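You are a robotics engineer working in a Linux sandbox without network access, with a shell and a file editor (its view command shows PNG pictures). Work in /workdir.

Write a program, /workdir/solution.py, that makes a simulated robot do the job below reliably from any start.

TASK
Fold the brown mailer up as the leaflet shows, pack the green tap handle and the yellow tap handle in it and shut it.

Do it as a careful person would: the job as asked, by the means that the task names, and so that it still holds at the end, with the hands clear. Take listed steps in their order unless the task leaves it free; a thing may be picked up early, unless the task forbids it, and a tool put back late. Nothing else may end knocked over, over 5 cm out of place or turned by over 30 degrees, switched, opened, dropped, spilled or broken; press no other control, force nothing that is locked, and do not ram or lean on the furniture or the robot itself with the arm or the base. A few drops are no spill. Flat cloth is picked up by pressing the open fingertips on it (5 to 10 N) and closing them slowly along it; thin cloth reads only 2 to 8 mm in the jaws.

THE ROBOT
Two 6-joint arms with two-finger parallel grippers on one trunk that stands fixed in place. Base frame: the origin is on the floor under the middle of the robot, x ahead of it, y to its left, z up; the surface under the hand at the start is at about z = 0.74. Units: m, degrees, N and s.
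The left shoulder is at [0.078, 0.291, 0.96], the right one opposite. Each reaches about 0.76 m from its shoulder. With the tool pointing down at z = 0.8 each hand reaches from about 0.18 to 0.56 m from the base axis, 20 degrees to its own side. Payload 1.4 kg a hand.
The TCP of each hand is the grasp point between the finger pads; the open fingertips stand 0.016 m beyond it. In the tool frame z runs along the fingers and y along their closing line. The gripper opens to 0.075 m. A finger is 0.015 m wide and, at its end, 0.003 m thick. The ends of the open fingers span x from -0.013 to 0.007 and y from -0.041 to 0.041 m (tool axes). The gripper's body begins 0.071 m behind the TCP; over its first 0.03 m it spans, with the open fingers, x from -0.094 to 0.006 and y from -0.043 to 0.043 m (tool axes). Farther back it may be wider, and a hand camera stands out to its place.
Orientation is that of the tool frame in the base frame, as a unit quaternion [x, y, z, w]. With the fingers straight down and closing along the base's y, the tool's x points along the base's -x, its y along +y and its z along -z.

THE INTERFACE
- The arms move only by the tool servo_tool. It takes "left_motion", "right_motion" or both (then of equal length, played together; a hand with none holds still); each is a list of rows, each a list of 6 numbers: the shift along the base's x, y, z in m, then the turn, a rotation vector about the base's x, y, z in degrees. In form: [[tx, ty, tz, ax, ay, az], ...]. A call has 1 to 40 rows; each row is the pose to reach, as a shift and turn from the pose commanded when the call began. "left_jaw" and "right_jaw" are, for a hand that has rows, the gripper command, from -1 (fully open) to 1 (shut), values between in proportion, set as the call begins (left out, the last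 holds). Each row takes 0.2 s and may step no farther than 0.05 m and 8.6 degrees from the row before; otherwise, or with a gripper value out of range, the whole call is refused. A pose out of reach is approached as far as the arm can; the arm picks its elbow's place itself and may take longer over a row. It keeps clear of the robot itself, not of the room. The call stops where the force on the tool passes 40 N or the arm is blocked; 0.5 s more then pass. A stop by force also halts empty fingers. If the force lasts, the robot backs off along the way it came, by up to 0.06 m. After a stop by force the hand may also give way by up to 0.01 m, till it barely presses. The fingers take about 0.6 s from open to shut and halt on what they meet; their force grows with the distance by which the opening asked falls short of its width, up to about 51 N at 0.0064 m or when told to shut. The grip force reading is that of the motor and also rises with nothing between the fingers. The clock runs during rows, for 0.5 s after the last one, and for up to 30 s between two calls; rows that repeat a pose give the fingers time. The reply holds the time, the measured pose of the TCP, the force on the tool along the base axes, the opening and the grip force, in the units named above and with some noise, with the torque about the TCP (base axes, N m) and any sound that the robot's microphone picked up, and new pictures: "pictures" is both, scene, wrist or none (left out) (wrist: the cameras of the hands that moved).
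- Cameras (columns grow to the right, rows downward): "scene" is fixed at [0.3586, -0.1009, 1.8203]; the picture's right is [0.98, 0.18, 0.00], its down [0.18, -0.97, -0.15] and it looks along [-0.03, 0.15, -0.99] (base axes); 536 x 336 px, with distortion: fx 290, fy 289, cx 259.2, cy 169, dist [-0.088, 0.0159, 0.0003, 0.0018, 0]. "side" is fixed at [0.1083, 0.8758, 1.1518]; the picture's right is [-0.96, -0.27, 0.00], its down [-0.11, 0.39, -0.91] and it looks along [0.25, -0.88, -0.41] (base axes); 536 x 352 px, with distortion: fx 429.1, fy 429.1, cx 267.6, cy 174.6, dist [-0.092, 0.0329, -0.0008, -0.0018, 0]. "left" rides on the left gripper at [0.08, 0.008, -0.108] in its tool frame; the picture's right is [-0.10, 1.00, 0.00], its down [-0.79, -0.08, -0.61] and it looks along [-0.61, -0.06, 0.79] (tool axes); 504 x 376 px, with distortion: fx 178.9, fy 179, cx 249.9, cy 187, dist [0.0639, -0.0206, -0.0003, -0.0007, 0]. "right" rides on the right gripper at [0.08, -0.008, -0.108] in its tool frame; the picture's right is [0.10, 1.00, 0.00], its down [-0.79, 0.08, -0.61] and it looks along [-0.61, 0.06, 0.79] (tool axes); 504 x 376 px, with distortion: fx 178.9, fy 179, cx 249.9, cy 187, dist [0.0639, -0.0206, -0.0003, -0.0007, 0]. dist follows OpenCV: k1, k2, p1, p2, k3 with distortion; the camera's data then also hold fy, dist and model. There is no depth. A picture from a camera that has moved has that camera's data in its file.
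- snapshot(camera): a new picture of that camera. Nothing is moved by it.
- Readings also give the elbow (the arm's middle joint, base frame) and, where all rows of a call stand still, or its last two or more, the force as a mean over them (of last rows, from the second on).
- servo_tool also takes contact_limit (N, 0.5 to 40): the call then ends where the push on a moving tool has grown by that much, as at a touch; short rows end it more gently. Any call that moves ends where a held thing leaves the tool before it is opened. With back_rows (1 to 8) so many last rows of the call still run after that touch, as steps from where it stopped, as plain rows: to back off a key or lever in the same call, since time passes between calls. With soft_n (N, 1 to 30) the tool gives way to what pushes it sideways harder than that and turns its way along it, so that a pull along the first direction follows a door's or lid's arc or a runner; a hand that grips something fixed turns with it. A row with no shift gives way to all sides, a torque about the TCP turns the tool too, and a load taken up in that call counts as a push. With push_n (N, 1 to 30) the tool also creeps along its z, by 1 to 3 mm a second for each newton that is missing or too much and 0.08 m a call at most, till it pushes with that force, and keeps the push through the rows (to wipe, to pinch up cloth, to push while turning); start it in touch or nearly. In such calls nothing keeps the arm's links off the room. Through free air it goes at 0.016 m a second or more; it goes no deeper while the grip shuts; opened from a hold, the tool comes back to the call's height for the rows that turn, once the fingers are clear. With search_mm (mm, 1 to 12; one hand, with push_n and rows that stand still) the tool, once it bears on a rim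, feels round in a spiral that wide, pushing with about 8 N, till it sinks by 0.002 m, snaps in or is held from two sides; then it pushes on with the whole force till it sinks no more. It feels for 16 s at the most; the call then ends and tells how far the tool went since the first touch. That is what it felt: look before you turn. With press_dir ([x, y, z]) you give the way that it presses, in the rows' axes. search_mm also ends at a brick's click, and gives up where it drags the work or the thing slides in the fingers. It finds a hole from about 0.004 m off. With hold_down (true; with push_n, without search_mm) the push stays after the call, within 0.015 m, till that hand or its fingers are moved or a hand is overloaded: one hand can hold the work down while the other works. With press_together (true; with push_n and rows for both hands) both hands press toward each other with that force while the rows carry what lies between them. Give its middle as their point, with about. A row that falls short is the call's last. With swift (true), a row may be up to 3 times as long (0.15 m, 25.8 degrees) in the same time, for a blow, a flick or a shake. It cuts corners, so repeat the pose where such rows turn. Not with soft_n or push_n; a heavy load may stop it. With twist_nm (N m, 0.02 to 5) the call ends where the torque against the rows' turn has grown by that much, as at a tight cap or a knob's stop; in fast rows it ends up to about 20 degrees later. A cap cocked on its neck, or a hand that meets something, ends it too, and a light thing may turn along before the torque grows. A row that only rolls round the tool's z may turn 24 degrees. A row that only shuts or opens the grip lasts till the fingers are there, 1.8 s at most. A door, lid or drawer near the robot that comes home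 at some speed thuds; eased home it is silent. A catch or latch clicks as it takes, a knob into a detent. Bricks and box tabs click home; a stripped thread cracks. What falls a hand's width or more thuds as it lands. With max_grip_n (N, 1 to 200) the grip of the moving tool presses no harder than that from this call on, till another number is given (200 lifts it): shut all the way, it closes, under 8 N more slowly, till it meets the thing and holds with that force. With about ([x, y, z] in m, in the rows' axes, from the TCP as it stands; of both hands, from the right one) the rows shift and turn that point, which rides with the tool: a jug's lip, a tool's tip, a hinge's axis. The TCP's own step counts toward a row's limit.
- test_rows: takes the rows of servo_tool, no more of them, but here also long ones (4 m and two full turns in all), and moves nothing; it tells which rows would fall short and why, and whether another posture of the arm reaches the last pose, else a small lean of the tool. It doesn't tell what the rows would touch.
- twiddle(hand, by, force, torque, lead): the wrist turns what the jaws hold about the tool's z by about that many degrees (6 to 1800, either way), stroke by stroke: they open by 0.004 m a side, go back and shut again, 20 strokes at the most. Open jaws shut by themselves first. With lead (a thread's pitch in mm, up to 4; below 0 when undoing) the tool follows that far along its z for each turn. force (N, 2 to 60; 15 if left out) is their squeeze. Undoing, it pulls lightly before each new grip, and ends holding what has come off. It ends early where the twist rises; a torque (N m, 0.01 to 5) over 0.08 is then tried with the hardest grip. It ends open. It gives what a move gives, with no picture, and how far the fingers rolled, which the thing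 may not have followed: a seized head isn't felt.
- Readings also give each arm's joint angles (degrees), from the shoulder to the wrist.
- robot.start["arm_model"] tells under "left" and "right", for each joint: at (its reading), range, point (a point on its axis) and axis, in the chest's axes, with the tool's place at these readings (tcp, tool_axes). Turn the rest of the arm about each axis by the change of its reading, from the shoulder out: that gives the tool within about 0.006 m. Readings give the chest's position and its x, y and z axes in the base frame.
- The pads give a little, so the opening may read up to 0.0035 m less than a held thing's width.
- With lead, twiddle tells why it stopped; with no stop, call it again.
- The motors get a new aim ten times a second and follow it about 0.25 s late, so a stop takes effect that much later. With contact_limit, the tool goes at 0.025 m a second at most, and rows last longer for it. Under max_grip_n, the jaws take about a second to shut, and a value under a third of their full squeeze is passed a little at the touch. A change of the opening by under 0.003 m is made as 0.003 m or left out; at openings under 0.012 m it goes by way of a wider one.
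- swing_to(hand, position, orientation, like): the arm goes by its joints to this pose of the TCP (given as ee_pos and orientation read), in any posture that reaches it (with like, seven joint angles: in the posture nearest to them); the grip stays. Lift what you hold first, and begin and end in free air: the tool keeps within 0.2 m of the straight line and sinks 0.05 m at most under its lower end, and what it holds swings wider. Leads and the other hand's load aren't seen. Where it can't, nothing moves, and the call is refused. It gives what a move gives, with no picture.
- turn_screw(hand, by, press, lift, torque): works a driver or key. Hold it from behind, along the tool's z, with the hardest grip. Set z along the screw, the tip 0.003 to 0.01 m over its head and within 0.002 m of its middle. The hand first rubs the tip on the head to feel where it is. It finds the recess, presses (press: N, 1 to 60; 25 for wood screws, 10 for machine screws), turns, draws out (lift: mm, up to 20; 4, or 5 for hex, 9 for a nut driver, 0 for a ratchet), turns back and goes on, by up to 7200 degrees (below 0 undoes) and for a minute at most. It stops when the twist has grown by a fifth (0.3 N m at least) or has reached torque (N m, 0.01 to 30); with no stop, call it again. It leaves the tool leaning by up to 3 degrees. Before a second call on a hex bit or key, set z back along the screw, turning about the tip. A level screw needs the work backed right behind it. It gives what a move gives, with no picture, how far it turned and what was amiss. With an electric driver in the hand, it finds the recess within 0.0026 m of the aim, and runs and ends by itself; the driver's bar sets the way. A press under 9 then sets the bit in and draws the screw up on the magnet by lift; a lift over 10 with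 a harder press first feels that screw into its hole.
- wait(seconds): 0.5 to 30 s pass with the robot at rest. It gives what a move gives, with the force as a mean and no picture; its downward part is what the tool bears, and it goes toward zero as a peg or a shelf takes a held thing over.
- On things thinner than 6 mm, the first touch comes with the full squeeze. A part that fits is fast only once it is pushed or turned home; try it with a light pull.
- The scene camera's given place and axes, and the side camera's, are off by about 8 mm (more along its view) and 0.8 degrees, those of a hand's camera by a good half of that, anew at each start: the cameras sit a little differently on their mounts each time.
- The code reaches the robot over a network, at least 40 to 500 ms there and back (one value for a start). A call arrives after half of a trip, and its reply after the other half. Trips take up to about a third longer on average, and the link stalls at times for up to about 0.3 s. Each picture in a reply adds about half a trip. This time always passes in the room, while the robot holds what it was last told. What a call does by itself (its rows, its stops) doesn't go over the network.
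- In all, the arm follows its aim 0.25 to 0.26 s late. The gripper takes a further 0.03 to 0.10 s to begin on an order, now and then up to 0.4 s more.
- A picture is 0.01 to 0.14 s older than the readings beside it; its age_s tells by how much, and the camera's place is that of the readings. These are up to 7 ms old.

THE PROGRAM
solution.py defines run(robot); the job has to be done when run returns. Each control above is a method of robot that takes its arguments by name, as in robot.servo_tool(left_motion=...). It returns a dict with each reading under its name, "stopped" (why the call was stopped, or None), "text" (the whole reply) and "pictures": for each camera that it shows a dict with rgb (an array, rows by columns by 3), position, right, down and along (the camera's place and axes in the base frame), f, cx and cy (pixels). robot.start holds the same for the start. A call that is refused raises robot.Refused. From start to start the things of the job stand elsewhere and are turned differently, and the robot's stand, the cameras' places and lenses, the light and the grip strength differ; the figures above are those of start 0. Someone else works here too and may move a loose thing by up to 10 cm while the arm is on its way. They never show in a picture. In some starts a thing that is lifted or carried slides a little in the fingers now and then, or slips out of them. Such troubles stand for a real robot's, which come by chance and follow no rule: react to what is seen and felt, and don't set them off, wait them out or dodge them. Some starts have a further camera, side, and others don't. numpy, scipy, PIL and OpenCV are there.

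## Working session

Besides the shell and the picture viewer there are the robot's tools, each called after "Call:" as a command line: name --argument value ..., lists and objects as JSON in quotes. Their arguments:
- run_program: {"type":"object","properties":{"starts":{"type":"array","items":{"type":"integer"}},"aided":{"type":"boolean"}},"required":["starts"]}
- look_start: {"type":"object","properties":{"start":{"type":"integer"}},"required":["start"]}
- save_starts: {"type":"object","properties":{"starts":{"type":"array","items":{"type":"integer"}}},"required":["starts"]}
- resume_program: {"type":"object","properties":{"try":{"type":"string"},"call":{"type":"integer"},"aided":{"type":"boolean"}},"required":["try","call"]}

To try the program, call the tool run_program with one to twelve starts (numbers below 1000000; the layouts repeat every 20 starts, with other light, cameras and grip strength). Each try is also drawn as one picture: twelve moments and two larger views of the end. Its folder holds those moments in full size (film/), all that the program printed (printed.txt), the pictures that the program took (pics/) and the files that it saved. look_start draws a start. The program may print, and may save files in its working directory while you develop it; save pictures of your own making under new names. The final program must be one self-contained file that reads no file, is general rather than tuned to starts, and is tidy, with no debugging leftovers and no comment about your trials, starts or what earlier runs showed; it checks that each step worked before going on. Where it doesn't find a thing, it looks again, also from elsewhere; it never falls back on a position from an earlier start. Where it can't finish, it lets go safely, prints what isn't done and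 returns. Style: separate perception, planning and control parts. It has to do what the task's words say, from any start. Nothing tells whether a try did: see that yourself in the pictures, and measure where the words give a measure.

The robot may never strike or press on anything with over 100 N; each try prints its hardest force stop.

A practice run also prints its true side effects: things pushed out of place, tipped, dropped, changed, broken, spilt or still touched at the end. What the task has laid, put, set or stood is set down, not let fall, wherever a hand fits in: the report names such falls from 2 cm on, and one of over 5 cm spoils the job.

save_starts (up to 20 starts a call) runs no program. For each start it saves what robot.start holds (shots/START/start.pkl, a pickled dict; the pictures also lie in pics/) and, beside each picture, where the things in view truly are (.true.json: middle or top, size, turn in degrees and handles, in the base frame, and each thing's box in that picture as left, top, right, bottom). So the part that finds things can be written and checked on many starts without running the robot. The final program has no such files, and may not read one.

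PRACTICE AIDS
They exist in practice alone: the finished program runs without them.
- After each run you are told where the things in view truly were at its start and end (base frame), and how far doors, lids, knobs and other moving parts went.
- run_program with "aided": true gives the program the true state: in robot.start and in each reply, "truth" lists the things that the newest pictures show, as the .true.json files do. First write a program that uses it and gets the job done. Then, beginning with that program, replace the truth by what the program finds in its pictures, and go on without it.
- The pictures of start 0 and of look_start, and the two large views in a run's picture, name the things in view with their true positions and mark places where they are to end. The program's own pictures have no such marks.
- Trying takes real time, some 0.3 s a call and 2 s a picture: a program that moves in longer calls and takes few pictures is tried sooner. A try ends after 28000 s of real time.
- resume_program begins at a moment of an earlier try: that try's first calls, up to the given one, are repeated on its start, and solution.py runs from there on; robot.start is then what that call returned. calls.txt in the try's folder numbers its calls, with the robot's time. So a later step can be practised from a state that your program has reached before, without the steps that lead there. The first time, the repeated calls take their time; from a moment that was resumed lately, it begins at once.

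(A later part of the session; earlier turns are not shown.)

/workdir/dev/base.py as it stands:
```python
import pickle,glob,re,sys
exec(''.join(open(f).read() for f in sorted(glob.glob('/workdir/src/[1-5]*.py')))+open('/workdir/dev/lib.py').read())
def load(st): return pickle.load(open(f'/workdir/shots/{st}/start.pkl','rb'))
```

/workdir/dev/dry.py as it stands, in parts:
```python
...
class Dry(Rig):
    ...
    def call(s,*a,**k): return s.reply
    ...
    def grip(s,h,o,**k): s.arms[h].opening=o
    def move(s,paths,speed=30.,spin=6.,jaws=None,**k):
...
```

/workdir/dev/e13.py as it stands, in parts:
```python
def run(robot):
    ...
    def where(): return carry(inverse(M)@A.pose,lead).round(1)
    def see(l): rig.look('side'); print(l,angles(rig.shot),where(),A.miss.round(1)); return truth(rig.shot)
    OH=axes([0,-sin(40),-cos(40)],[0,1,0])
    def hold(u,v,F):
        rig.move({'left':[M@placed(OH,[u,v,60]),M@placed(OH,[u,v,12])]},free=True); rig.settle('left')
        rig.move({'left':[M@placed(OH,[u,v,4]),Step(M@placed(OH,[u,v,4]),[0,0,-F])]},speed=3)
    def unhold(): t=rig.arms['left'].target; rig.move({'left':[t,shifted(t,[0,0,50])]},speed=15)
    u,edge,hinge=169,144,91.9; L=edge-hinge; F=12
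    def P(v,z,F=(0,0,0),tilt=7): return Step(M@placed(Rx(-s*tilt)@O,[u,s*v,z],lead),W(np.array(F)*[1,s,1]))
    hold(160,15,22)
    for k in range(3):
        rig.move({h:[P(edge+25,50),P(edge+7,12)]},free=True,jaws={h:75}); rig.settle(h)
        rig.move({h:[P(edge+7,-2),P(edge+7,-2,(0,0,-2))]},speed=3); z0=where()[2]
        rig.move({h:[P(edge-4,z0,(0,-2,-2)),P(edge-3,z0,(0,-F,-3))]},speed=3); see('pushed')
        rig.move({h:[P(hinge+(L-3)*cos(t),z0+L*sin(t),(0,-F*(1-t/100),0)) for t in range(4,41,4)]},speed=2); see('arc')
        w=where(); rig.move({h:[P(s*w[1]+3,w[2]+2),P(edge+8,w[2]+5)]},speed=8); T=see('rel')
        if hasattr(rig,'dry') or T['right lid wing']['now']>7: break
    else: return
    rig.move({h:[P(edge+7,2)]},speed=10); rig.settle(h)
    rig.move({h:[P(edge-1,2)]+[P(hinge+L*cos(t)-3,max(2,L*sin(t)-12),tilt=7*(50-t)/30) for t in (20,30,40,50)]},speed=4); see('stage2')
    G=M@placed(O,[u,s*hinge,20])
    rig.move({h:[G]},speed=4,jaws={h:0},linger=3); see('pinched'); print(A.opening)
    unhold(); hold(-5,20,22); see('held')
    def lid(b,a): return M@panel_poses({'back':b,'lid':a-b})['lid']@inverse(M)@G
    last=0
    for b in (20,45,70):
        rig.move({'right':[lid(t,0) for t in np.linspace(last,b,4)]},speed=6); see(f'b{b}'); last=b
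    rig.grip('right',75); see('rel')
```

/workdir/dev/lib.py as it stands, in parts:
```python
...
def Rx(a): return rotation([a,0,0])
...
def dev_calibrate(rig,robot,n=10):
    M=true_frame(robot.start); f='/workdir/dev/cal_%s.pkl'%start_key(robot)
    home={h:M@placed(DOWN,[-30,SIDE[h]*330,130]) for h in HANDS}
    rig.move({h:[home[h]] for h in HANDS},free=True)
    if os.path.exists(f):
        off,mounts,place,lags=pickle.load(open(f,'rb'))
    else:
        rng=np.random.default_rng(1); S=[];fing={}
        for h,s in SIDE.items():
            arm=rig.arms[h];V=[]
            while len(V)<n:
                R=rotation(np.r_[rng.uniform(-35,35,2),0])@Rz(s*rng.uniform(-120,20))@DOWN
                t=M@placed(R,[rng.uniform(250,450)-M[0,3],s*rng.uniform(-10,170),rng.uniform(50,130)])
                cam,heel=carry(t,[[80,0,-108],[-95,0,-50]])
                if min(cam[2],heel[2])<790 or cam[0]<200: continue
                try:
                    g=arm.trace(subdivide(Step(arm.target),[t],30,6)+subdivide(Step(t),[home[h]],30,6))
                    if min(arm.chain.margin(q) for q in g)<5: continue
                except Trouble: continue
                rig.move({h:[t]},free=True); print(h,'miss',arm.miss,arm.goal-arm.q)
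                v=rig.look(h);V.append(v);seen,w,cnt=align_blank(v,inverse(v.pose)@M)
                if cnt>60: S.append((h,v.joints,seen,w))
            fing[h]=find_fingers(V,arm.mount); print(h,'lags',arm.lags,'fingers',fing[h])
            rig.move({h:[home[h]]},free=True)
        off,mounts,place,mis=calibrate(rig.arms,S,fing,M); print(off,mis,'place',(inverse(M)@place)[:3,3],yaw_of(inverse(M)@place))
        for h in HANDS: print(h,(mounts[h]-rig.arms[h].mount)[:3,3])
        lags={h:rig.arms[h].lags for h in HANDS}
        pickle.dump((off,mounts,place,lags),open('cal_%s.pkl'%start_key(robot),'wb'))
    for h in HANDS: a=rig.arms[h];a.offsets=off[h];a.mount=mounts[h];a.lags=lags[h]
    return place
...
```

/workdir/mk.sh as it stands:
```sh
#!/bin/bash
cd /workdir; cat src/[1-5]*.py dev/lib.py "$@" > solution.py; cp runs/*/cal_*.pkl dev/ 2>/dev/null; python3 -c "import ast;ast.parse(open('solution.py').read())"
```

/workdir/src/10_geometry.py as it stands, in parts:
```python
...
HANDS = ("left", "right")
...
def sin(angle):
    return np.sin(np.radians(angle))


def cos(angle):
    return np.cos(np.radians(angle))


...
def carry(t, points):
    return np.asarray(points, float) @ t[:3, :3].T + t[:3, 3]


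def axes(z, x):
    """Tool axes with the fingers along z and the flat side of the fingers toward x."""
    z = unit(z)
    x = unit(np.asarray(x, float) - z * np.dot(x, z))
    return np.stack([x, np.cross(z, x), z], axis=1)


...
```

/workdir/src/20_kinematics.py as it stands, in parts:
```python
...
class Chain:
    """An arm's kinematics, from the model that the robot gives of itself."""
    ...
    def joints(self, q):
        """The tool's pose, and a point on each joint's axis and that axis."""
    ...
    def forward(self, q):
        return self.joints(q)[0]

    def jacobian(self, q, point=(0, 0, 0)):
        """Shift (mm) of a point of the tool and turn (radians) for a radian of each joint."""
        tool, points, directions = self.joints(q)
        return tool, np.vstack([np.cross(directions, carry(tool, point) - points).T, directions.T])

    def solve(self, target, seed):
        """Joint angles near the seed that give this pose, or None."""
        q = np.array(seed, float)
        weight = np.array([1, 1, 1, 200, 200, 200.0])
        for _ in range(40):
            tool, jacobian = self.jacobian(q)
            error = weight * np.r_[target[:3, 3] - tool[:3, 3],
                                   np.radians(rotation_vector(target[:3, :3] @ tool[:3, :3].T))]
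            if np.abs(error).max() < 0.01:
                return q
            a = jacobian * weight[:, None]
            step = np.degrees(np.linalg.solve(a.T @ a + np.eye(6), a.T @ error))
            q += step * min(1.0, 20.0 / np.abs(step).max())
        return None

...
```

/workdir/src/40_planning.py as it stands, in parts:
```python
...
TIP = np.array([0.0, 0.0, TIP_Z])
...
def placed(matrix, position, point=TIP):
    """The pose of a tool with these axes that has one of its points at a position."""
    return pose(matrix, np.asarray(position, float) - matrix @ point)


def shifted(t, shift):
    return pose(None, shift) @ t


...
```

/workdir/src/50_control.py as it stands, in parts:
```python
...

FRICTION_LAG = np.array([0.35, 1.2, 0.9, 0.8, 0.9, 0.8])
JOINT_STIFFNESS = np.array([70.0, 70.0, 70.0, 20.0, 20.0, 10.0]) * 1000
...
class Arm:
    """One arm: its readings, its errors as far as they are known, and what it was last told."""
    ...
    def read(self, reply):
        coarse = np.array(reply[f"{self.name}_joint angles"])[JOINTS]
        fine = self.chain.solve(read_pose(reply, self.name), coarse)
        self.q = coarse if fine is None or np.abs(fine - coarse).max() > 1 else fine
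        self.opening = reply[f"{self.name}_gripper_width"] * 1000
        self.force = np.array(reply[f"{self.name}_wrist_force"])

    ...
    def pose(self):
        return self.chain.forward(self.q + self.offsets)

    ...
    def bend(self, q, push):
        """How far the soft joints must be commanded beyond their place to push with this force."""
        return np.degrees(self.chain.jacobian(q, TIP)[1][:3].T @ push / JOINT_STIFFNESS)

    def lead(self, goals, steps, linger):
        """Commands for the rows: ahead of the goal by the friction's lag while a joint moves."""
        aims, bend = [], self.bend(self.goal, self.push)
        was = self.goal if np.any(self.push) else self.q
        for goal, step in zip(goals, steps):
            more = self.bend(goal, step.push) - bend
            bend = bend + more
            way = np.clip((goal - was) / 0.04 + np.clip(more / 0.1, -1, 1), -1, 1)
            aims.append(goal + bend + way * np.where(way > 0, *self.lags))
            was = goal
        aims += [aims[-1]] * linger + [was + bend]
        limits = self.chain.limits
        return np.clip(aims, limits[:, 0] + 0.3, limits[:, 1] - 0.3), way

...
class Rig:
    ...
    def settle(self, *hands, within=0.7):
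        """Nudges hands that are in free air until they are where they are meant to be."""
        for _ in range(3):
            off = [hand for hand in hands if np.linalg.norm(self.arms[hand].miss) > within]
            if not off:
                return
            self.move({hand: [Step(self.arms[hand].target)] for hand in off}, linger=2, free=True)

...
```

Call:
run_program --starts '[14,29,50]' --aided true

```text
start 14: the program ran to its end; ended at 206 s after 90 calls; force stops 0; side effects: none; picture: runs/032_start14/film.png
truly, at the start (base frame, m): brown mailer middle [0.44, -0.005, 0.741], turned -91.0 degrees; green tap handle middle [0.519, 0.356, 0.749], turned -148.0 degrees; brown mailer inside top [0.444, -0.005, 0.743], turned -91.0 degrees; yellow tap handle middle [0.611, -0.375, 0.749], turned 21.0 degrees; brown mailer left front ear middle [0.361, 0.119, 0.741], turned to -0.0 degrees (shut 90.0, open 0.0); brown mailer front wall middle [0.358, -0.003, 0.741], turned to 0.0 degrees (shut 90.0, open 0.0); brown mailer left outer wall middle [0.442, 0.129, 0.741], turned to -0.0 degrees (shut 90.0, open 0.0); brown mailer left wall top middle [0.443, 0.163, 0.741], turned to -0.0 degrees (shut 90.0, open 0.0); brown mailer left inner wall middle [0.443, 0.196, 0.741], turned to -0.0 degrees (shut 90.0, open 0.0); brown mailer left back ear middle [0.522, 0.116, 0.741], turned to 0.0 degrees (shut 90.0, open 0.0); brown mailer back wall middle [0.522, -0.006, 0.741], turned to -0.0 degrees (shut 90.0, open 0.0); brown mailer right front ear middle [0.357, -0.126, 0.741], turned to -0.0 degrees (shut 90.0, open 0.0); brown mailer right outer wall middle [0.437, -0.139, 0.741], turned to -0.0 degrees (shut 90.0, open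 0.0); brown mailer left lid wing middle [0.604, 0.107, 0.741], turned to 0.0 degrees (shut 90.0, open 0.0); brown mailer right wall top middle [0.437, -0.173, 0.741], turned to -0.0 degrees (shut 90.0, open 0.0); brown mailer lid middle [0.602, -0.008, 0.741], turned to -0.0 degrees (shut 90.0, open 0.0)
truly, at the end (base frame, m): brown mailer middle [0.44, -0.005, 0.741], turned -91.0 degrees; green tap handle middle [0.519, 0.356, 0.749], turned -148.0 degrees; brown mailer inside top [0.444, -0.005, 0.743], turned -91.0 degrees; yellow tap handle middle [0.611, -0.375, 0.749], turned 21.0 degrees; brown mailer left inner wall middle [0.443, 0.196, 0.741], turned to -0.0 degrees (shut 90.0, open 0.0); brown mailer left wall top middle [0.443, 0.163, 0.741], turned to -0.0 degrees (shut 90.0, open 0.0); brown mailer left front ear middle [0.361, 0.119, 0.741], turned to -0.0 degrees (shut 90.0, open 0.0); brown mailer right inner wall middle [0.436, -0.206, 0.741], turned to -0.0 degrees (shut 90.0, open 0.0); brown mailer left outer wall middle [0.442, 0.129, 0.741], turned to -0.0 degrees (shut 90.0, open 0.0); brown mailer right wall top middle [0.437, -0.173, 0.741], turned to -0.0 degrees (shut 90.0, open 0.0); brown mailer right outer wall middle [0.437, -0.139, 0.741], turned to -0.0 degrees (shut 90.0, open 0.0); brown mailer right front ear middle [0.357, -0.126, 0.741], turned to -0.0 degrees (shut 90.0, open 0.0); brown mailer left back ear middle [0.522, 0.116, 0.741], turned to 0.0 degrees (shut 90.0, open 0.0); brown mailer right back ear middle [0.518, -0.129, 0.741], turned to 0.0 degrees (shut 90.0, open 0.0); brown mailer front wall middle [0.358, -0.003, 0.741], turned to 0.0 degrees (shut 90.0, open 0.0); brown mailer left lid wing middle [0.604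, 0.107, 0.741], turned to 0.0 degrees (shut 90.0, open 0.0)
truly, parts that move: brown mailer left front ear turns from 90 (shut) to 0 (open) degrees: -0 at the start, -0 to -0 on the way, -0 at the end; brown mailer front wall turns from 90 (shut) to 0 (open) degrees: 0 at the start, 0 to 0 on the way, 0 at the end; brown mailer left outer wall turns from 90 (shut) to 0 (open) degrees: -0 at the start, -0 to -0 on the way, -0 at the end; brown mailer left wall top turns from 90 (shut) to 0 (open) degrees: -0 at the start, -0 to -0 on the way, -0 at the end; brown mailer left inner wall turns from 90 (shut) to 0 (open) degrees: -0 at the start, -0 to -0 on the way, -0 at the end; brown mailer left back ear turns from 90 (shut) to 0 (open) degrees: 0 at the start, 0 to 0 on the way, 0 at the end; brown mailer back wall turns from 90 (shut) to 0 (open) degrees: -0 at the start, -0 to -0 on the way, -0 at the end; brown mailer right front ear turns from 90 (shut) to 0 (open) degrees: -0 at the start, -0 to -0 on the way, -0 at the end

start 29: the program ran to its end; ended at 209 s after 90 calls; force stops 0; side effects: none; picture: runs/032_start29/film.png
truly, at the start (base frame, m): brown mailer middle [0.4, -0.143, 0.741], turned -84.0 degrees; green tap handle middle [0.442, 0.267, 0.749], turned 107.0 degrees; brown mailer inside top [0.404, -0.143, 0.743], turned -84.0 degrees; yellow tap handle middle [0.455, -0.455, 0.749], turned 28.0 degrees; brown mailer right front ear middle [0.333, -0.273, 0.741], turned to -0.0 degrees (shut 90.0, open 0.0); brown mailer right inner wall middle [0.422, -0.343, 0.741], turned to -0.0 degrees (shut 90.0, open 0.0); brown mailer right wall top middle [0.418, -0.31, 0.741], turned to -0.0 degrees (shut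 90.0, open 0.0); brown mailer left inner wall middle [0.379, 0.057, 0.741], turned to -0.0 degrees (shut 90.0, open 0.0); brown mailer right outer wall middle [0.414, -0.276, 0.741], turned to -0.0 degrees (shut 90.0, open 0.0); brown mailer left wall top middle [0.382, 0.024, 0.741], turned to -0.0 degrees (shut 90.0, open 0.0)
truly, at the end (base frame, m): brown mailer middle [0.4, -0.143, 0.741], turned -84.0 degrees; green tap handle middle [0.442, 0.267, 0.749], turned 107.0 degrees; brown mailer inside top [0.404, -0.143, 0.743], turned -84.0 degrees; yellow tap handle middle [0.455, -0.455, 0.749], turned 28.0 degrees; brown mailer right inner wall middle [0.422, -0.343, 0.741], turned to -0.0 degrees (shut 90.0, open 0.0); brown mailer right wall top middle [0.418, -0.31, 0.741], turned to -0.0 degrees (shut 90.0, open 0.0); brown mailer right outer wall middle [0.414, -0.276, 0.741], turned to -0.0 degrees (shut 90.0, open 0.0); brown mailer right front ear middle [0.333, -0.273, 0.741], turned to -0.0 degrees (shut 90.0, open 0.0); brown mailer right back ear middle [0.493, -0.256, 0.741], turned to 0.0 degrees (shut 90.0, open 0.0); brown mailer left inner wall middle [0.379, 0.057, 0.741], turned to -0.0 degrees (shut 90.0, open 0.0); brown mailer right lid wing middle [0.574, -0.239, 0.741], turned to 0.0 degrees (shut 90.0, open 0.0); brown mailer front wall middle [0.319, -0.152, 0.741], turned to 0.0 degrees (shut 90.0, open 0.0); brown mailer back wall middle [0.482, -0.134, 0.741], turned to -0.0 degrees (shut 90.0, open 0.0); brown mailer left wall top middle [0.382, 0.024, 0.741], turned to -0.0 degrees (shut 90.0, open 0.0); brown mailer left outer wall middle [0.386, -0.01, 0.741], turned to -0.0 degrees (shut 90.0, open 0.0); brown mailer lid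 middle [0.562, -0.126, 0.741], turned to -0.0 degrees (shut 90.0, open 0.0)
truly, parts that move: brown mailer right front ear turns from 90 (shut) to 0 (open) degrees: -0 at the start, -0 to -0 on the way, -0 at the end; brown mailer right inner wall turns from 90 (shut) to 0 (open) degrees: -0 at the start, -0 to -0 on the way, -0 at the end; brown mailer right wall top turns from 90 (shut) to 0 (open) degrees: -0 at the start, -0 to -0 on the way, -0 at the end; brown mailer left inner wall turns from 90 (shut) to 0 (open) degrees: -0 at the start, -0 to -0 on the way, -0 at the end; brown mailer right outer wall turns from 90 (shut) to 0 (open) degrees: -0 at the start, -0 to -0 on the way, -0 at the end; brown mailer left wall top turns from 90 (shut) to 0 (open) degrees: -0 at the start, -0 to -0 on the way, -0 at the end; brown mailer right back ear turns from 90 (shut) to 0 (open) degrees: 0 at the start, 0 to 0 on the way, 0 at the end; brown mailer right lid wing turns from 90 (shut) to 0 (open) degrees: 0 at the start, 0 to 0 on the way, 0 at the end

start 50: the program ran to its end; ended at 231 s after 90 calls; force stops 0; side effects: none; picture: runs/032_start50/film.png
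truly, at the start (base frame, m): brown mailer middle [0.512, -0.14, 0.741], turned 118.0 degrees; green tap handle middle [0.699, 0.298, 0.749], turned -130.0 degrees; brown mailer inside top [0.508, -0.142, 0.743], turned 118.0 degrees; yellow tap handle middle [0.397, -0.43, 0.749], turned -70.0 degrees; brown mailer lid middle [0.368, -0.215, 0.741], turned to -0.0 degrees (shut 90.0, open 0.0); brown mailer left lid wing middle [0.421, -0.316, 0.741], turned to 0.0 degrees (shut 90.0, open 0.0); brown mailer tuck flap middle [0.3, -0.251, 0.741], turned to -0.0 degrees (shut 90.0, open 0.0); brown mailer back wall middle [0.439, -0.178, 0.741], turned to -0.0 degrees (shut 90.0, open 0.0); brown mailer left back ear middle [0.497, -0.286, 0.741], turned to 0.0 degrees (shut 90.0, open 0.0); brown mailer right lid wing middle [0.315, -0.114, 0.741], turned to 0.0 degrees (shut 90.0, open 0.0); brown mailer right back ear middle [0.384, -0.069, 0.741], turned to 0.0 degrees (shut 90.0, open 0.0); brown mailer left outer wall middle [0.574, -0.259, 0.741], turned to -0.0 degrees (shut 90.0, open 0.0); brown mailer left wall top middle [0.59, -0.289, 0.741], turned to -0.0 degrees (shut 90.0, open 0.0); brown mailer left inner wall middle [0.605, -0.318, 0.741], turned to -0.0 degrees (shut 90.0, open 0.0); brown mailer right outer wall middle [0.45, -0.021, 0.741], turned to -0.0 degrees (shut 90.0, open 0.0); brown mailer front wall middle [0.584, -0.102, 0.741], turned to 0.0 degrees (shut 90.0, open 0.0)
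truly, at the end (base frame, m): brown mailer middle [0.512, -0.14, 0.741], turned 118.0 degrees; green tap handle middle [0.699, 0.298, 0.749], turned -130.0 degrees; brown mailer inside top [0.508, -0.142, 0.743], turned 118.0 degrees; yellow tap handle middle [0.397, -0.43, 0.749], turned -70.0 degrees; brown mailer left lid wing middle [0.421, -0.316, 0.741], turned to 0.0 degrees (shut 90.0, open 0.0); brown mailer tuck flap middle [0.3, -0.251, 0.741], turned to -0.0 degrees (shut 90.0, open 0.0); brown mailer left back ear middle [0.497, -0.286, 0.741], turned to 0.0 degrees (shut 90.0, open 0.0); brown mailer lid middle [0.368, -0.215, 0.741], turned to -0.0 degrees (shut 90.0, open 0.0); brown mailer back wall middle [0.439, -0.178, 0.741], turned to -0.0 degrees (shut 90.0, open 0.0); brown mailer left wall top middle [0.59, -0.289, 0.741], turned to -0.0 degrees (shut 90.0, open 0.0); brown mailer left outer wall middle [0.574, -0.259, 0.741], turned to -0.0 degrees (shut 90.0, open 0.0); brown mailer left inner wall middle [0.605, -0.318, 0.741], turned to -0.0 degrees (shut 90.0, open 0.0); brown mailer right inner wall middle [0.419, 0.038, 0.741], turned to -0.0 degrees (shut 90.0, open 0.0); brown mailer right lid wing middle [0.315, -0.114, 0.741], turned to 0.0 degrees (shut 90.0, open 0.0); brown mailer right wall top middle [0.434, 0.009, 0.741], turned to -0.0 degrees (shut 90.0, open 0.0); brown mailer left front ear middle [0.64, -0.211, 0.741], turned to -0.0 degrees (shut 90.0, open 0.0)
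truly, parts that move: brown mailer lid turns from 90 (shut) to 0 (open) degrees: -0 at the start, -0 to -0 on the way, -0 at the end; brown mailer left lid wing turns from 90 (shut) to 0 (open) degrees: 0 at the start, 0 to 0 on the way, 0 at the end; brown mailer tuck flap turns from 90 (shut) to 0 (open) degrees: -0 at the start, -0 to -0 on the way, -0 at the end; brown mailer back wall turns from 90 (shut) to 0 (open) degrees: -0 at the start, -0 to -0 on the way, -0 at the end; brown mailer left back ear turns from 90 (shut) to 0 (open) degrees: 0 at the start, 0 to 0 on the way, 0 at the end; brown mailer right lid wing turns from 90 (shut) to 0 (open) degrees: 0 at the start, 0 to 0 on the way, 0 at the end; brown mailer right back ear turns from 90 (shut) to 0 (open) degrees: 0 at the start, 0 to 0 on the way, 0 at the end; brown mailer left outer wall turns from 90 (shut) to 0 (open) degrees: -0 at the start, -0 to -0 on the way, -0 at the end
```

```bash
cd /workdir/dev && cat > a8.py <<'EOF'
from base import *
for st in (14,29,50):
    model,log=pickle.load(open(f'/workdir/runs/032_start{st}/sysid.pkl','rb'))
    for h in HANDS:
        ch=Chain(model[h],pose(None,(0,0,960)))
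        L=[l for l in log if l[0]==h]
        d=np.sign([l[1] for l in L]);E=np.array([l[2]-l[3] for l in L]);Q=np.array([l[3] for l in L])
        G=[]
        for q in Q:
            t,p,ax=ch.joints(q)
            cs=[(p[1]+p[2])/2,(p[2]+p[3])/2,p[4],carry(t,[-30,0,-100])];ms=[1.4,1.0,.5,.8];first=[1,2,3,5]
            G.append([sum(m*9.81e-3*np.cross(ax[j],c-p[j])[2] for c,m,f in zip(cs,ms,first) if j<=f) for j in range(6)])
        G=np.array(G)
        print(st,h)
        for j in range(6):
            X=np.c_[d[:,j],np.ones(len(d)),d[:,j]*np.abs(G[:,j]),G[:,j]]
            if j==0:X=X[:,:2]
            c=np.linalg.lstsq(X,E[:,j],rcond=None)[0];r=E[:,j]-X@c
            c0=np.linalg.lstsq(X[:,:2],E[:,j],rcond=None)[0];r0=E[:,j]-X[:,:2]@c0
            print('  j',j,'G',G[:,j].min().round(1),G[:,j].max().round(1),'coef',c,'res %.2f'%r.std(),'| plain',c0,'%.2f'%r0.std())
EOF
python3 a8.py
```

```text
14 left
  j 0 G 0.0 0.0 coef [0.48 0.01] res 0.13 | plain [0.48 0.01] 0.13
  j 1 G -9.3 -5.9 coef [0.5  0.12 0.12 0.04] res 0.20 | plain [ 1.34 -0.15] 0.24
  j 2 G -5.1 -3.3 coef [0.69 0.03 0.07 0.06] res 0.25 | plain [ 1.   -0.23] 0.25
  j 3 G -1.0 0.4 coef [ 0.72 -0.03  0.26 -0.04] res 0.23 | plain [ 0.83 -0.02] 0.24
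  j 4 G -0.3 0.1 coef [ 0.63 -0.01  1.31  0.44] res 0.15 | plain [ 0.82 -0.07] 0.21
  j 5 G -0.1 0.1 coef [ 0.6   0.04 -0.25  0.96] res 0.16 | plain [0.6  0.05] 0.16
14 right
  j 0 G 0.0 0.0 coef [0.49 0.06] res 0.12 | plain [0.49 0.06] 0.12
  j 1 G -8.9 -2.7 coef [ 0.31 -0.09  0.14  0.02] res 0.18 | plain [ 1.21 -0.21] 0.31
  j 2 G -5.0 -3.6 coef [ 0.62 -0.25  0.07 -0.03] res 0.22 | plain [ 0.91 -0.14] 0.23
  j 3 G -1.0 0.2 coef [0.84 0.05 0.21 0.01] res 0.24 | plain [0.93 0.04] 0.25
  j 4 G -0.4 0.1 coef [ 0.69 -0.07  1.45  0.37] res 0.13 | plain [ 0.93 -0.13] 0.21
  j 5 G -0.1 0.1 coef [ 0.64  0.03 -0.7   0.49] res 0.19 | plain [0.62 0.03] 0.19
29 left
  j 0 G 0.0 0.0 coef [ 0.47 -0.02] res 0.15 | plain [ 0.47 -0.02] 0.15
  j 1 G -9.3 -5.9 coef [ 0.41 -0.14  0.12  0.02] res 0.18 | plain [ 1.3  -0.27] 0.22
  j 2 G -5.1 -3.3 coef [ 0.46 -0.39  0.09 -0.09] res 0.23 | plain [ 0.82 -0.02] 0.23
  j 3 G -1.0 0.4 coef [ 0.71 -0.07  0.16  0.1 ] res 0.23 | plain [ 0.78 -0.1 ] 0.23
  j 4 G -0.3 0.1 coef [ 0.82 -0.05  1.13  0.59] res 0.14 | plain [ 0.98 -0.13] 0.20
  j 5 G -0.1 0.1 coef [ 0.76 -0.03 -0.88 -0.19] res 0.17 | plain [ 0.74 -0.03] 0.17
29 right
  j 0 G 0.0 0.0 coef [0.43 0.06] res 0.15 | plain [0.43 0.06] 0.15
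  j 1 G -8.9 -2.7 coef [ 0.42 -0.19  0.12 -0.01] res 0.26 | plain [ 1.16 -0.16] 0.34
  j 2 G -5.0 -3.6 coef [0.51 0.15 0.06 0.07] res 0.33 | plain [ 0.78 -0.17] 0.33
  j 3 G -1.0 0.2 coef [ 0.6  -0.02  0.24 -0.1 ] res 0.32 | plain [0.69 0.02] 0.33
  j 4 G -0.4 0.1 coef [0.76 0.03 1.2  0.48] res 0.15 | plain [ 0.96 -0.04] 0.21
  j 5 G -0.1 0.1 coef [ 0.72 -0.02 -0.39 -1.21] res 0.22 | plain [ 0.7  -0.02] 0.23
50 left
  j 0 G 0.0 0.0 coef [0.46 0.  ] res 0.13 | plain [0.46 0.  ] 0.13
  j 1 G -9.3 -5.9 coef [ 0.42 -0.09  0.12  0.02] res 0.16 | plain [ 1.29 -0.26] 0.20
  j 2 G -5.1 -3.3 coef [0.17 0.01 0.16 0.03] res 0.21 | plain [ 0.87 -0.13] 0.23
  j 3 G -1.0 0.4 coef [0.72 0.09 0.28 0.06] res 0.23 | plain [0.84 0.07] 0.25
  j 4 G -0.3 0.1 coef [ 0.78 -0.02  1.14  0.42] res 0.13 | plain [ 0.94 -0.07] 0.18
  j 5 G -0.1 0.1 coef [ 0.81  0.01  0.24 -0.25] res 0.18 | plain [0.81 0.01] 0.18
50 right
  j 0 G 0.0 0.0 coef [0.33 0.04] res 0.10 | plain [0.33 0.04] 0.10
  j 1 G -8.9 -2.7 coef [0.26 0.01 0.14 0.03] res 0.18 | plain [ 1.16 -0.19] 0.31
  j 2 G -5.0 -3.6 coef [0.39 0.75 0.1  0.2 ] res 0.20 | plain [ 0.81 -0.12] 0.22
  j 3 G -1.0 0.2 coef [ 0.66 -0.05  0.29 -0.03] res 0.22 | plain [ 0.78 -0.05] 0.24
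  j 4 G -0.4 0.1 coef [ 0.63 -0.07  1.64  0.23] res 0.13 | plain [ 0.9  -0.11] 0.22
  j 5 G -0.1 0.1 coef [0.85 0.07 1.51 0.9 ] res 0.18 | plain [0.89 0.07] 0.19
```

```bash
cd /workdir && python3 - <<'EOF'
s=open('src/20_kinematics.py').read()
s=s.replace('''    def solve(self, target, seed):''','''    def weight(self, q):
        """Roughly the torque (N mm) that the arm's weight puts on each joint."""
        tool, points, directions = self.joints(q)
        middles = np.array([(points[1] + points[2]) / 2, (points[2] + points[3]) / 2, points[4],
                            carry(tool, (-30, 0, -100))])
        borne = np.arange(6)[:, None] <= [1, 2, 3, 5]
        return (np.cross(directions[:, None], middles - points[:, None])[..., 2] * borne) @ [-13.7, -9.8, -4.9, -7.8]

    def solve(self, target, seed):''')
open('src/20_kinematics.py','w').write(s)
s=open('src/50_control.py').read()
s=s.replace("FRICTION_LAG = np.array([0.35, 1.2, 0.9, 0.8, 0.9, 0.8])","FRICTION_LAG = np.array([0.48, 0.5, 0.6, 0.85, 0.85, 0.85])\nLAG_PER_TORQUE = np.array([0.1, 0.125, 0.09, 0.25, 1.2, 0.0]) / 1000\nUNBORNE_WEIGHT = 0.03")
s=s.replace('''        """How far the soft joints must be commanded beyond their place to push with this force."""
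        return np.degrees(self.chain.jacobian(q, TIP)[1][:3].T @ push / JOINT_STIFFNESS)
''','''        """How far the soft joints must be commanded beyond their place to push with this force,
        and by how much more their friction then makes them trail."""
        torque, weight = self.chain.jacobian(q, TIP)[1][:3].T @ push, self.chain.weight(q)
        return (np.degrees((torque - UNBORNE_WEIGHT * weight) / JOINT_STIFFNESS),
                LAG_PER_TORQUE * np.abs(torque - weight))
''')
s=s.replace('''        aims, bend = [], self.bend(self.goal, self.push)
''','''        aims, bend = [], self.bend(self.goal, self.push)[0]
''')
s=s.replace('''            more = self.bend(goal, step.push) - bend
            bend = bend + more
            way = np.clip((goal - was) / 0.04 + np.clip(more / 0.1, -1, 1), -1, 1)
            aims.append(goal + bend + way * np.where(way > 0, *self.lags))
''','''            before, (bend, lag) = bend, self.bend(goal, step.push)
            way = np.clip((goal - was) / 0.04 + np.clip((bend - before) / 0.1, -1, 1), -1, 1)
            aims.append(goal + bend + way * (lag + np.where(way > 0, *self.lags)))
''')
open('src/50_control.py','w').write(s)
s=open('dev/lib.py').read()
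s=s.replace("a.mount=mounts[h];a.lags=lags[h]","a.mount=mounts[h]")
open('dev/lib.py','w').write(s)
EOF
cd dev; python3 - <<'EOF'
from base import *
S=load(3);a=Arm('left',S)
print(a.chain.weight(a.q)/1000, a.bend(a.q,np.zeros(3)))
q=a.q.copy();q[1]+=1;print(a.chain.forward(q)[:3,3]-a.chain.forward(a.q)[:3,3])
q=a.q.copy();q[2]+=1;print(a.chain.forward(q)[:3,3]-a.chain.forward(a.q)[:3,3])
EOF
```

```text
[0.   6.47 4.53 0.09 0.03 0.  ] (array([ 0.  , -0.16, -0.11, -0.01, -0.  , -0.  ]), array([0.  , 0.81, 0.41, 0.02, 0.03, 0.  ]))
[ 0.2  -0.06 -4.83]
[-4.06  1.24 -3.65]
```

```bash
cd /workdir/dev && python3 - <<'EOF'
s=open('e13.py').read()
a=s.index("    rig.move({h:[P(edge+7,2)]}"); b=s.index("    unhold(); hold(-5")
s=s[:a]+"""    lead=np.array([5,s*15,16])
    rig.move({h:[P(edge+20,40,tilt=20),P(edge+15,12,tilt=50)]},speed=15,jaws={h:30},free=True); rig.settle(h)
    rig.move({h:[P(edge+15,3,tilt=50)]},speed=4,free=True); rig.settle(h)
    rig.move({h:[P(edge-10,3,tilt=50)]},speed=4); see('under')
    G=M@placed(Rx(-s*50)@O,[u,s*(hinge+28*cos(40)),1.5+28*sin(40)])
    rig.move({h:[G]},speed=4); see('lifted'); rig.grip(h,0); see('pinched'); print(A.opening)
"""+s[b:]
open('e13.py','w').write(s)
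EOF
python3 dry.py 3 e13.py 2>&1 | grep -v "M=" | tail -8 | cut -c1-200; cd ..; ./mk.sh dev/e13.py
```

```text
0
```

Call:
run_program --starts '[3]' --aided true

```text
start 3: the program ran to its end; ended at 98 s after 46 calls; force stops 0; side effects: handle box is still touched; handle box right dust is still touched; picture: runs/033_start3/film.png
truly, at the start (base frame, m): brown mailer middle [0.368, 0.042, 0.741], turned -90.0 degrees; green tap handle middle [0.475, 0.423, 0.749], turned -91.0 degrees; brown mailer inside top [0.372, 0.042, 0.743], turned -90.0 degrees; yellow tap handle middle [0.566, -0.192, 0.749], turned -173.0 degrees; brown mailer left wall top middle [0.368, 0.21, 0.741], turned to -0.0 degrees (shut 90.0, open 0.0); brown mailer left outer wall middle [0.368, 0.176, 0.741], turned to -0.0 degrees (shut 90.0, open 0.0); brown mailer left inner wall middle [0.368, 0.243, 0.741], turned to -0.0 degrees (shut 90.0, open 0.0); brown mailer left front ear middle [0.287, 0.165, 0.741], turned to -0.0 degrees (shut 90.0, open 0.0); brown mailer left back ear middle [0.449, 0.165, 0.741], turned to 0.0 degrees (shut 90.0, open 0.0); brown mailer front wall middle [0.286, 0.042, 0.741], turned to 0.0 degrees (shut 90.0, open 0.0); brown mailer back wall middle [0.45, 0.042, 0.741], turned to -0.0 degrees (shut 90.0, open 0.0); brown mailer left lid wing middle [0.53, 0.157, 0.741], turned to 0.0 degrees (shut 90.0, open 0.0); brown mailer lid middle [0.531, 0.043, 0.741], turned to -0.0 degrees (shut 90.0, open 0.0); brown mailer right front ear middle [0.288, -0.08, 0.741], turned to -0.0 degrees (shut 90.0, open 0.0); brown mailer right outer wall middle [0.368, -0.092, 0.741], turned to -0.0 degrees (shut 90.0, open 0.0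); brown mailer right inner wall middle [0.368, -0.158, 0.741], turned to -0.0 degrees (shut 90.0, open 0.0)
truly, at the end (base frame, m): brown mailer middle [0.363, 0.037, 0.741], turned -95.0 degrees; green tap handle middle [0.475, 0.423, 0.749], turned -91.0 degrees; brown mailer inside top [0.367, 0.036, 0.743], turned -95.0 degrees; yellow tap handle middle [0.566, -0.192, 0.749], turned -173.0 degrees; brown mailer right lid wing middle [0.512, -0.088, 0.768], turned to 32.5 degrees (shut 90.0, open 0.0); brown mailer front wall middle [0.281, 0.044, 0.742], turned to 0.1 degrees (shut 90.0, open 0.0); brown mailer right back ear middle [0.432, -0.092, 0.745], turned to 0.0 degrees (shut 90.0, open 0.0); brown mailer back wall middle [0.444, 0.03, 0.745], turned to 7.2 degrees (shut 90.0, open 0.0); brown mailer left outer wall middle [0.374, 0.17, 0.742], turned to 0.1 degrees (shut 90.0, open 0.0); brown mailer left front ear middle [0.293, 0.166, 0.742], turned to 0.1 degrees (shut 90.0, open 0.0); brown mailer left back ear middle [0.453, 0.152, 0.745], turned to 0.1 degrees (shut 90.0, open 0.0); brown mailer lid middle [0.523, 0.023, 0.757], turned to 1.5 degrees (shut 90.0, open 0.0); brown mailer left wall top middle [0.377, 0.204, 0.742], turned to -0.0 degrees (shut 90.0, open 0.0); brown mailer tuck flap middle [0.599, 0.016, 0.768], turned to 0.2 degrees (shut 90.0, open 0.0); brown mailer right outer wall middle [0.351, -0.097, 0.741], turned to 0.0 degrees (shut 90.0, open 0.0); brown mailer right wall top middle [0.348, -0.13, 0.742], turned to -0.0 degrees (shut 90.0, open 0.0)
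truly, parts that move: brown mailer left wall top turns from 90 (shut) to 0 (open) degrees: -0 at the start, -0 to -0 on the way, -0 at the end; brown mailer left outer wall turns from 90 (shut) to 0 (open) degrees: -0 at the start, -0 to 0.1 on the way, 0.1 at the end; brown mailer left inner wall turns from 90 (shut) to 0 (open) degrees: -0 at the start, -0 to -0 on the way, 0 at the end; brown mailer left front ear turns from 90 (shut) to 0 (open) degrees: -0 at the start, -0 to 0.1 on the way, 0.1 at the end; brown mailer left back ear turns from 90 (shut) to 0 (open) degrees: 0 at the start, 0 to 0.1 on the way, 0.1 at the end; brown mailer front wall turns from 90 (shut) to 0 (open) degrees: 0 at the start, 0 to 0.1 on the way, 0.1 at the end; brown mailer back wall turns from 90 (shut) to 0 (open) degrees: -0 at the start, -0 to 19.9 on the way, 7.2 at the end; brown mailer left lid wing turns from 90 (shut) to 0 (open) degrees: 0 at the start, 0 to 0.1 on the way, 0.1 at the end
pushed  M=[369.0, 42.0, 742.0],0.0,t0 [ 165.4 -136.6   -2.4] [ 3.6 -4.6 -0.3]
arc Rw=52 M=[369.0, 42.0, 742.0],0.0,t0 [ 166.4 -120.8   38.3] [ 2.7 -9.  -7.3]
rel Rw=25 M=[369.0, 42.0, 742.0],0.0,t0 [ 168.6 -152.1   40.4] [0.3 0.1 2.8]
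under Rw=25 M=[369.0, 42.0, 742.0],0.0,t0 [ 170.7 -134.8    3.6] [-1.7  0.9 -0.7]
lifted Rw=25 M=[369.0, 42.0, 742.0],0.0,t0 [ 165.2 -123.     4.8] [-0.9  1.2  2.2]
pinched Rw=40 M=[369.0, 42.0, 742.0],0.0,t0 [ 165.2 -123.1    4.7] [-0.9  1.3  2.3]
2.0
held Rw=40 M=[370.0, 43.0, 741.0],0.0,t0 [ 165.6 -122.7    5.2] [-1.3  0.9  1.8]
b20 B=7 lid=-6 Rw=41 M=[370.0, 43.0, 741.0],0.0,t0 [ 164.8 -124.8   15.5] [-4.   2.8 12.6]
b45 B=13 lid=-11 Rw=45 M=[367.0, 39.0, 741.0],-2.0,t0 [ 156.4 -132.7   25.4] [-9.8 10.4 25.3]
b70 B=20 lid=-14 Rw=46 M=[363.0, 37.0, 741.0],-5.0,t0 [ 141.8 -139.8   37.2] [-17.1  17.5  27.9]
rel B=7 lid=2 Rw=32 M=[363.0, 37.0, 741.0],-5.0,t0 [ 125.6 -129.    47.3] [-1.4  6.9 17.4]
```

```bash
cd /workdir/dev && python3 - <<'EOF'
s=open('e13.py').read()
a=s.index("    lead=np.array([5,s*15,16])")
s=s[:a].replace("hold(160,15,22)","hold(160,35,22)")+"""    lead=np.array([5,-s*2.3,16]); r=40
    def push(t,F=0): return P(hinge+r*cos(t)+1.5*sin(t),max(3,1.5+r*sin(t)-1.5*cos(t)),(0,-F*sin(t),F*cos(t)),tilt=np.interp(t,[0,90,180],[50,40,30]))
    rig.move({h:[P(edge+20,40,tilt=30),P(edge+15,12,tilt=50)]},speed=15,jaws={h:0},free=True); rig.settle(h)
    rig.move({h:[P(edge+15,3,tilt=50)]},speed=4,free=True); rig.settle(h)
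    rig.move({h:[push(0)]},speed=4); last=0
    for goal,wait,F in((100,0,0),(100,25,0),(100,0,0),(100,0,0),(145,0,0),(178,0,3),(178,0,15),(178,25,15)):
        rig.move({h:[push(t) for t in np.linspace(last,goal,12)]+[push(goal,F)]},speed=7)
        if wait: rig.call('wait',seconds=wait)
        see(f'push{goal},{wait},{F}'); last=0.58*(goal-12)-30
        rig.move({h:[push(t) for t in np.linspace(goal,last,8)]},speed=10); see('  rel')
    rig.call('wait',seconds=25); see('waited')
"""
open('e15.py','w').write(s)
EOF
python3 dry.py 3 e15.py 2>&1 | grep -v "M=" | tail -8 | cut -c1-200; cd ..; ./mk.sh dev/e15.py
```

```text
(no output)
```

Call:
run_program --starts '[3]' --aided true

```text
start 3: the program ran to its end; ended at 228 s after 62 calls; force stops 0; side effects: handle box lid is still touched; picture: runs/034_start3/film.png
truly, at the start (base frame, m): brown mailer middle [0.368, 0.042, 0.741], turned -90.0 degrees; green tap handle middle [0.475, 0.423, 0.749], turned -91.0 degrees; brown mailer inside top [0.372, 0.042, 0.743], turned -90.0 degrees; yellow tap handle middle [0.566, -0.192, 0.749], turned -173.0 degrees; brown mailer left wall top middle [0.368, 0.21, 0.741], turned to -0.0 degrees (shut 90.0, open 0.0); brown mailer left outer wall middle [0.368, 0.176, 0.741], turned to -0.0 degrees (shut 90.0, open 0.0); brown mailer left inner wall middle [0.368, 0.243, 0.741], turned to -0.0 degrees (shut 90.0, open 0.0); brown mailer left front ear middle [0.287, 0.165, 0.741], turned to -0.0 degrees (shut 90.0, open 0.0); brown mailer left back ear middle [0.449, 0.165, 0.741], turned to 0.0 degrees (shut 90.0, open 0.0); brown mailer front wall middle [0.286, 0.042, 0.741], turned to 0.0 degrees (shut 90.0, open 0.0); brown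 mailer back wall middle [0.45, 0.042, 0.741], turned to -0.0 degrees (shut 90.0, open 0.0); brown mailer left lid wing middle [0.53, 0.157, 0.741], turned to 0.0 degrees (shut 90.0, open 0.0); brown mailer lid middle [0.531, 0.043, 0.741], turned to -0.0 degrees (shut 90.0, open 0.0); brown mailer right front ear middle [0.288, -0.08, 0.741], turned to -0.0 degrees (shut 90.0, open 0.0); brown mailer right outer wall middle [0.368, -0.092, 0.741], turned to -0.0 degrees (shut 90.0, open 0.0); brown mailer right inner wall middle [0.368, -0.158, 0.741], turned to -0.0 degrees (shut 90.0, open 0.0)
truly, at the end (base frame, m): brown mailer middle [0.37, 0.042, 0.742], turned -90.0 degrees; green tap handle middle [0.475, 0.423, 0.749], turned -91.0 degrees; brown mailer inside top [0.374, 0.042, 0.743], turned -90.0 degrees; yellow tap handle middle [0.566, -0.192, 0.749], turned -173.0 degrees; brown mailer right lid wing middle [0.532, -0.046, 0.763], turned to 103.7 degrees (shut 90.0, open 0.0); brown mailer lid middle [0.532, 0.041, 0.741], turned to 0.0 degrees (shut 90.0, open 0.0); brown mailer left lid wing middle [0.533, 0.155, 0.742], turned to 0.3 degrees (shut 90.0, open 0.0); brown mailer tuck flap middle [0.609, 0.041, 0.742], turned to 0.3 degrees (shut 90.0, open 0.0); brown mailer back wall middle [0.452, 0.041, 0.741], turned to -0.0 degrees (shut 90.0, open 0.0); brown mailer right back ear middle [0.45, -0.081, 0.742], turned to 0.1 degrees (shut 90.0, open 0.0); brown mailer left back ear middle [0.451, 0.164, 0.742], turned to 0.2 degrees (shut 90.0, open 0.0); brown mailer right outer wall middle [0.369, -0.092, 0.742], turned to -0.0 degrees (shut 90.0, open 0.0); brown mailer left outer wall middle [0.37, 0.176, 0.742], turned to 0.0 degrees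 (shut 90.0, open 0.0); brown mailer right wall top middle [0.369, -0.126, 0.742], turned to -0.0 degrees (shut 90.0, open 0.0); brown mailer right inner wall middle [0.369, -0.159, 0.742], turned to -0.0 degrees (shut 90.0, open 0.0); brown mailer left wall top middle [0.371, 0.209, 0.742], turned to -0.0 degrees (shut 90.0, open 0.0)
truly, parts that move: brown mailer left wall top turns from 90 (shut) to 0 (open) degrees: -0 at the start, -0 to -0 on the way, -0 at the end; brown mailer left outer wall turns from 90 (shut) to 0 (open) degrees: -0 at the start, -0 to -0 on the way, 0 at the end; brown mailer left inner wall turns from 90 (shut) to 0 (open) degrees: -0 at the start, -0 to -0 on the way, -0 at the end; brown mailer left front ear turns from 90 (shut) to 0 (open) degrees: -0 at the start, -0 to -0 on the way, -0 at the end; brown mailer left back ear turns from 90 (shut) to 0 (open) degrees: 0 at the start, 0 to 0.2 on the way, 0.2 at the end; brown mailer front wall turns from 90 (shut) to 0 (open) degrees: 0 at the start, 0 to 0 on the way, 0 at the end; brown mailer back wall turns from 90 (shut) to 0 (open) degrees: -0 at the start, -0.1 to -0 on the way, -0 at the end; brown mailer left lid wing turns from 90 (shut) to 0 (open) degrees: 0 at the start, 0 to 0.3 on the way, 0.3 at the end
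pushed  M=[369.0, 42.0, 742.0],0.0,t0 [ 165.9 -136.9   -2.7] [ 3.2 -4.4 -0. ]
arc Rw=27 M=[369.0, 42.0, 742.0],0.0,t0 [165.5 -89.6  43.9] [  4.  -39.7 -16.6]
rel Rw=27 M=[369.0, 42.0, 742.0],0.0,t0 [ 168.9 -151.2   48. ] [-0.  -0.8  1. ]
push100,0,0 Rw=88 M=[369.0, 42.0, 742.0],0.0,t0 [170.6 -93.1  38.2] [-1.4  6.8  2.9]
  rel Rw=47 M=[369.0, 42.0, 742.0],0.0,t0 [ 168.8 -130.1   14.3] [0.3 0.3 0.1]
push100,25,0 Rw=90 M=[369.0, 42.0, 742.0],0.0,t0 [169.7 -92.2  38.7] [-0.5  5.8  2.4]
  rel Rw=52 M=[369.0, 42.0, 742.0],0.0,t0 [ 170.  -130.6   14.3] [-0.9  0.9  0.2]
push100,0,0 Rw=89 M=[369.0, 42.0, 742.0],0.0,t0 [168.4 -92.2  37.4] [0.8 5.8 3.7]
  rel Rw=52 M=[369.0, 42.0, 742.0],0.0,t0 [ 168.7 -130.5   13.2] [0.3 0.8 1.3]
push100,0,0 Rw=90 M=[369.0, 42.0, 742.0],0.0,t0 [169.  -92.3  39. ] [0.2 5.8 2.1]
  rel Rw=52 M=[369.0, 42.0, 742.0],0.0,t0 [ 168.9 -130.7   13.6] [0.1 1.  0.9]
push145,0,0 Rw=131 M=[369.0, 42.0, 742.0],0.0,t0 [172.2 -65.   28.8] [-3.   5.2 -3.2]
  rel Rw=72 M=[370.0, 42.0, 742.0],0.0,t0 [ 169.1 -121.    29.1] [-0.1  0.8  0.7]
push178,0,3 Rw=172 M=[370.0, 42.0, 742.0],0.0,t0 [169.1 -51.7   5.3] [-0.1 -0.2 -0.9]
  rel Rw=96 M=[370.0, 42.0, 742.0],0.0,t0 [ 172.  -108.5   39.1] [-3.  -0.7 -1.6]
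push178,0,15 Rw=172 M=[370.0, 42.0, 742.0],0.0,t0 [165.8 -50.4   1.2] [ 3.2 -1.7  3.3]
  rel Rw=102 M=[370.0, 42.0, 742.0],0.0,t0 [ 171.1 -109.3   38.3] [-2.1  0.  -0.9]
push178,25,15 Rw=172 M=[370.0, 42.0, 742.0],0.0,t0 [164.1 -50.9   1.5] [ 4.9 -1.2  3.1]
  rel Rw=104 M=[370.0, 42.0, 742.0],0.0,t0 [ 172.3 -110.1   38.9] [-3.3  0.8 -1.4]
waited Rw=104 M=[370.0, 42.0, 742.0],0.0,t0 [ 171.5 -110.4   38.5] [-2.5  1.1 -1. ]
```

```bash
cd /workdir/dev && python3 - <<'EOF'
s=open('e13.py').read()
a=s.index("    lead=np.array([5,s*15,16])")
s=s[:a].replace("hold(160,15,22)","hold(160,35,22)")+"""    lead=np.array([5,-s*2.3,16]); u=150; O=axes([0,0,-1],[-1,0,0])
    rig.move({h:[P(edge+20,40,tilt=30),P(edge+15,12,tilt=55)]},speed=15,jaws={h:0},free=True); rig.settle(h)
    unhold(); hold(-2,10,25)
    rig.move({h:[P(edge+15,3,tilt=55)]},speed=4,free=True); rig.settle(h)
    rig.move({h:[P(100,3,tilt=55)]},speed=4); see('under')
    lead=np.array([7,0,13])
    def push(t):
        r=np.interp(t,[0,30,60,100],[98,85,80,54]); v=np.interp(t,[0,8,20,60,100],[100,96,86,84,70])
        return M@placed(Rx(-s*np.interp(t,[0,90],[55,45]))@O,[51.5+r*cos(t)+1.5*sin(t),s*v,max(5,1.5+r*sin(t)-1.5*cos(t))],lead)
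    last=0
    for goal in (10,25,45,70,90,105):
        rig.move({h:[push(t) for t in np.linspace(last,goal,4)]},speed=6); see(f'push{goal}'); last=goal
    rig.move({h:[shifted(push(105),[60,-20,10])]},speed=8); see('rel')
"""
open('e16.py','w').write(s)
EOF
python3 dry.py 3 e16.py 2>&1 | grep -v "M=" | tail -8 | cut -c1-200; cd ..; ./mk.sh dev/e16.py
```

```text
line [26] ['right'] arms 259 trunk 162 low 8 joint 33
line [27] ['right'] arms 212 trunk 162 low 8 joint 35
```

```bash
cd /workdir/dev && sed -i 's/tilt=55/tilt=50/g; s/\[55,45\]/[50,45]/' e16.py; python3 dry.py 3 e16.py 2>&1 | grep -v "M=" | tail -8 | cut -c1-200; cd ..; ./mk.sh dev/e16.py
```

```text
(no output)
```

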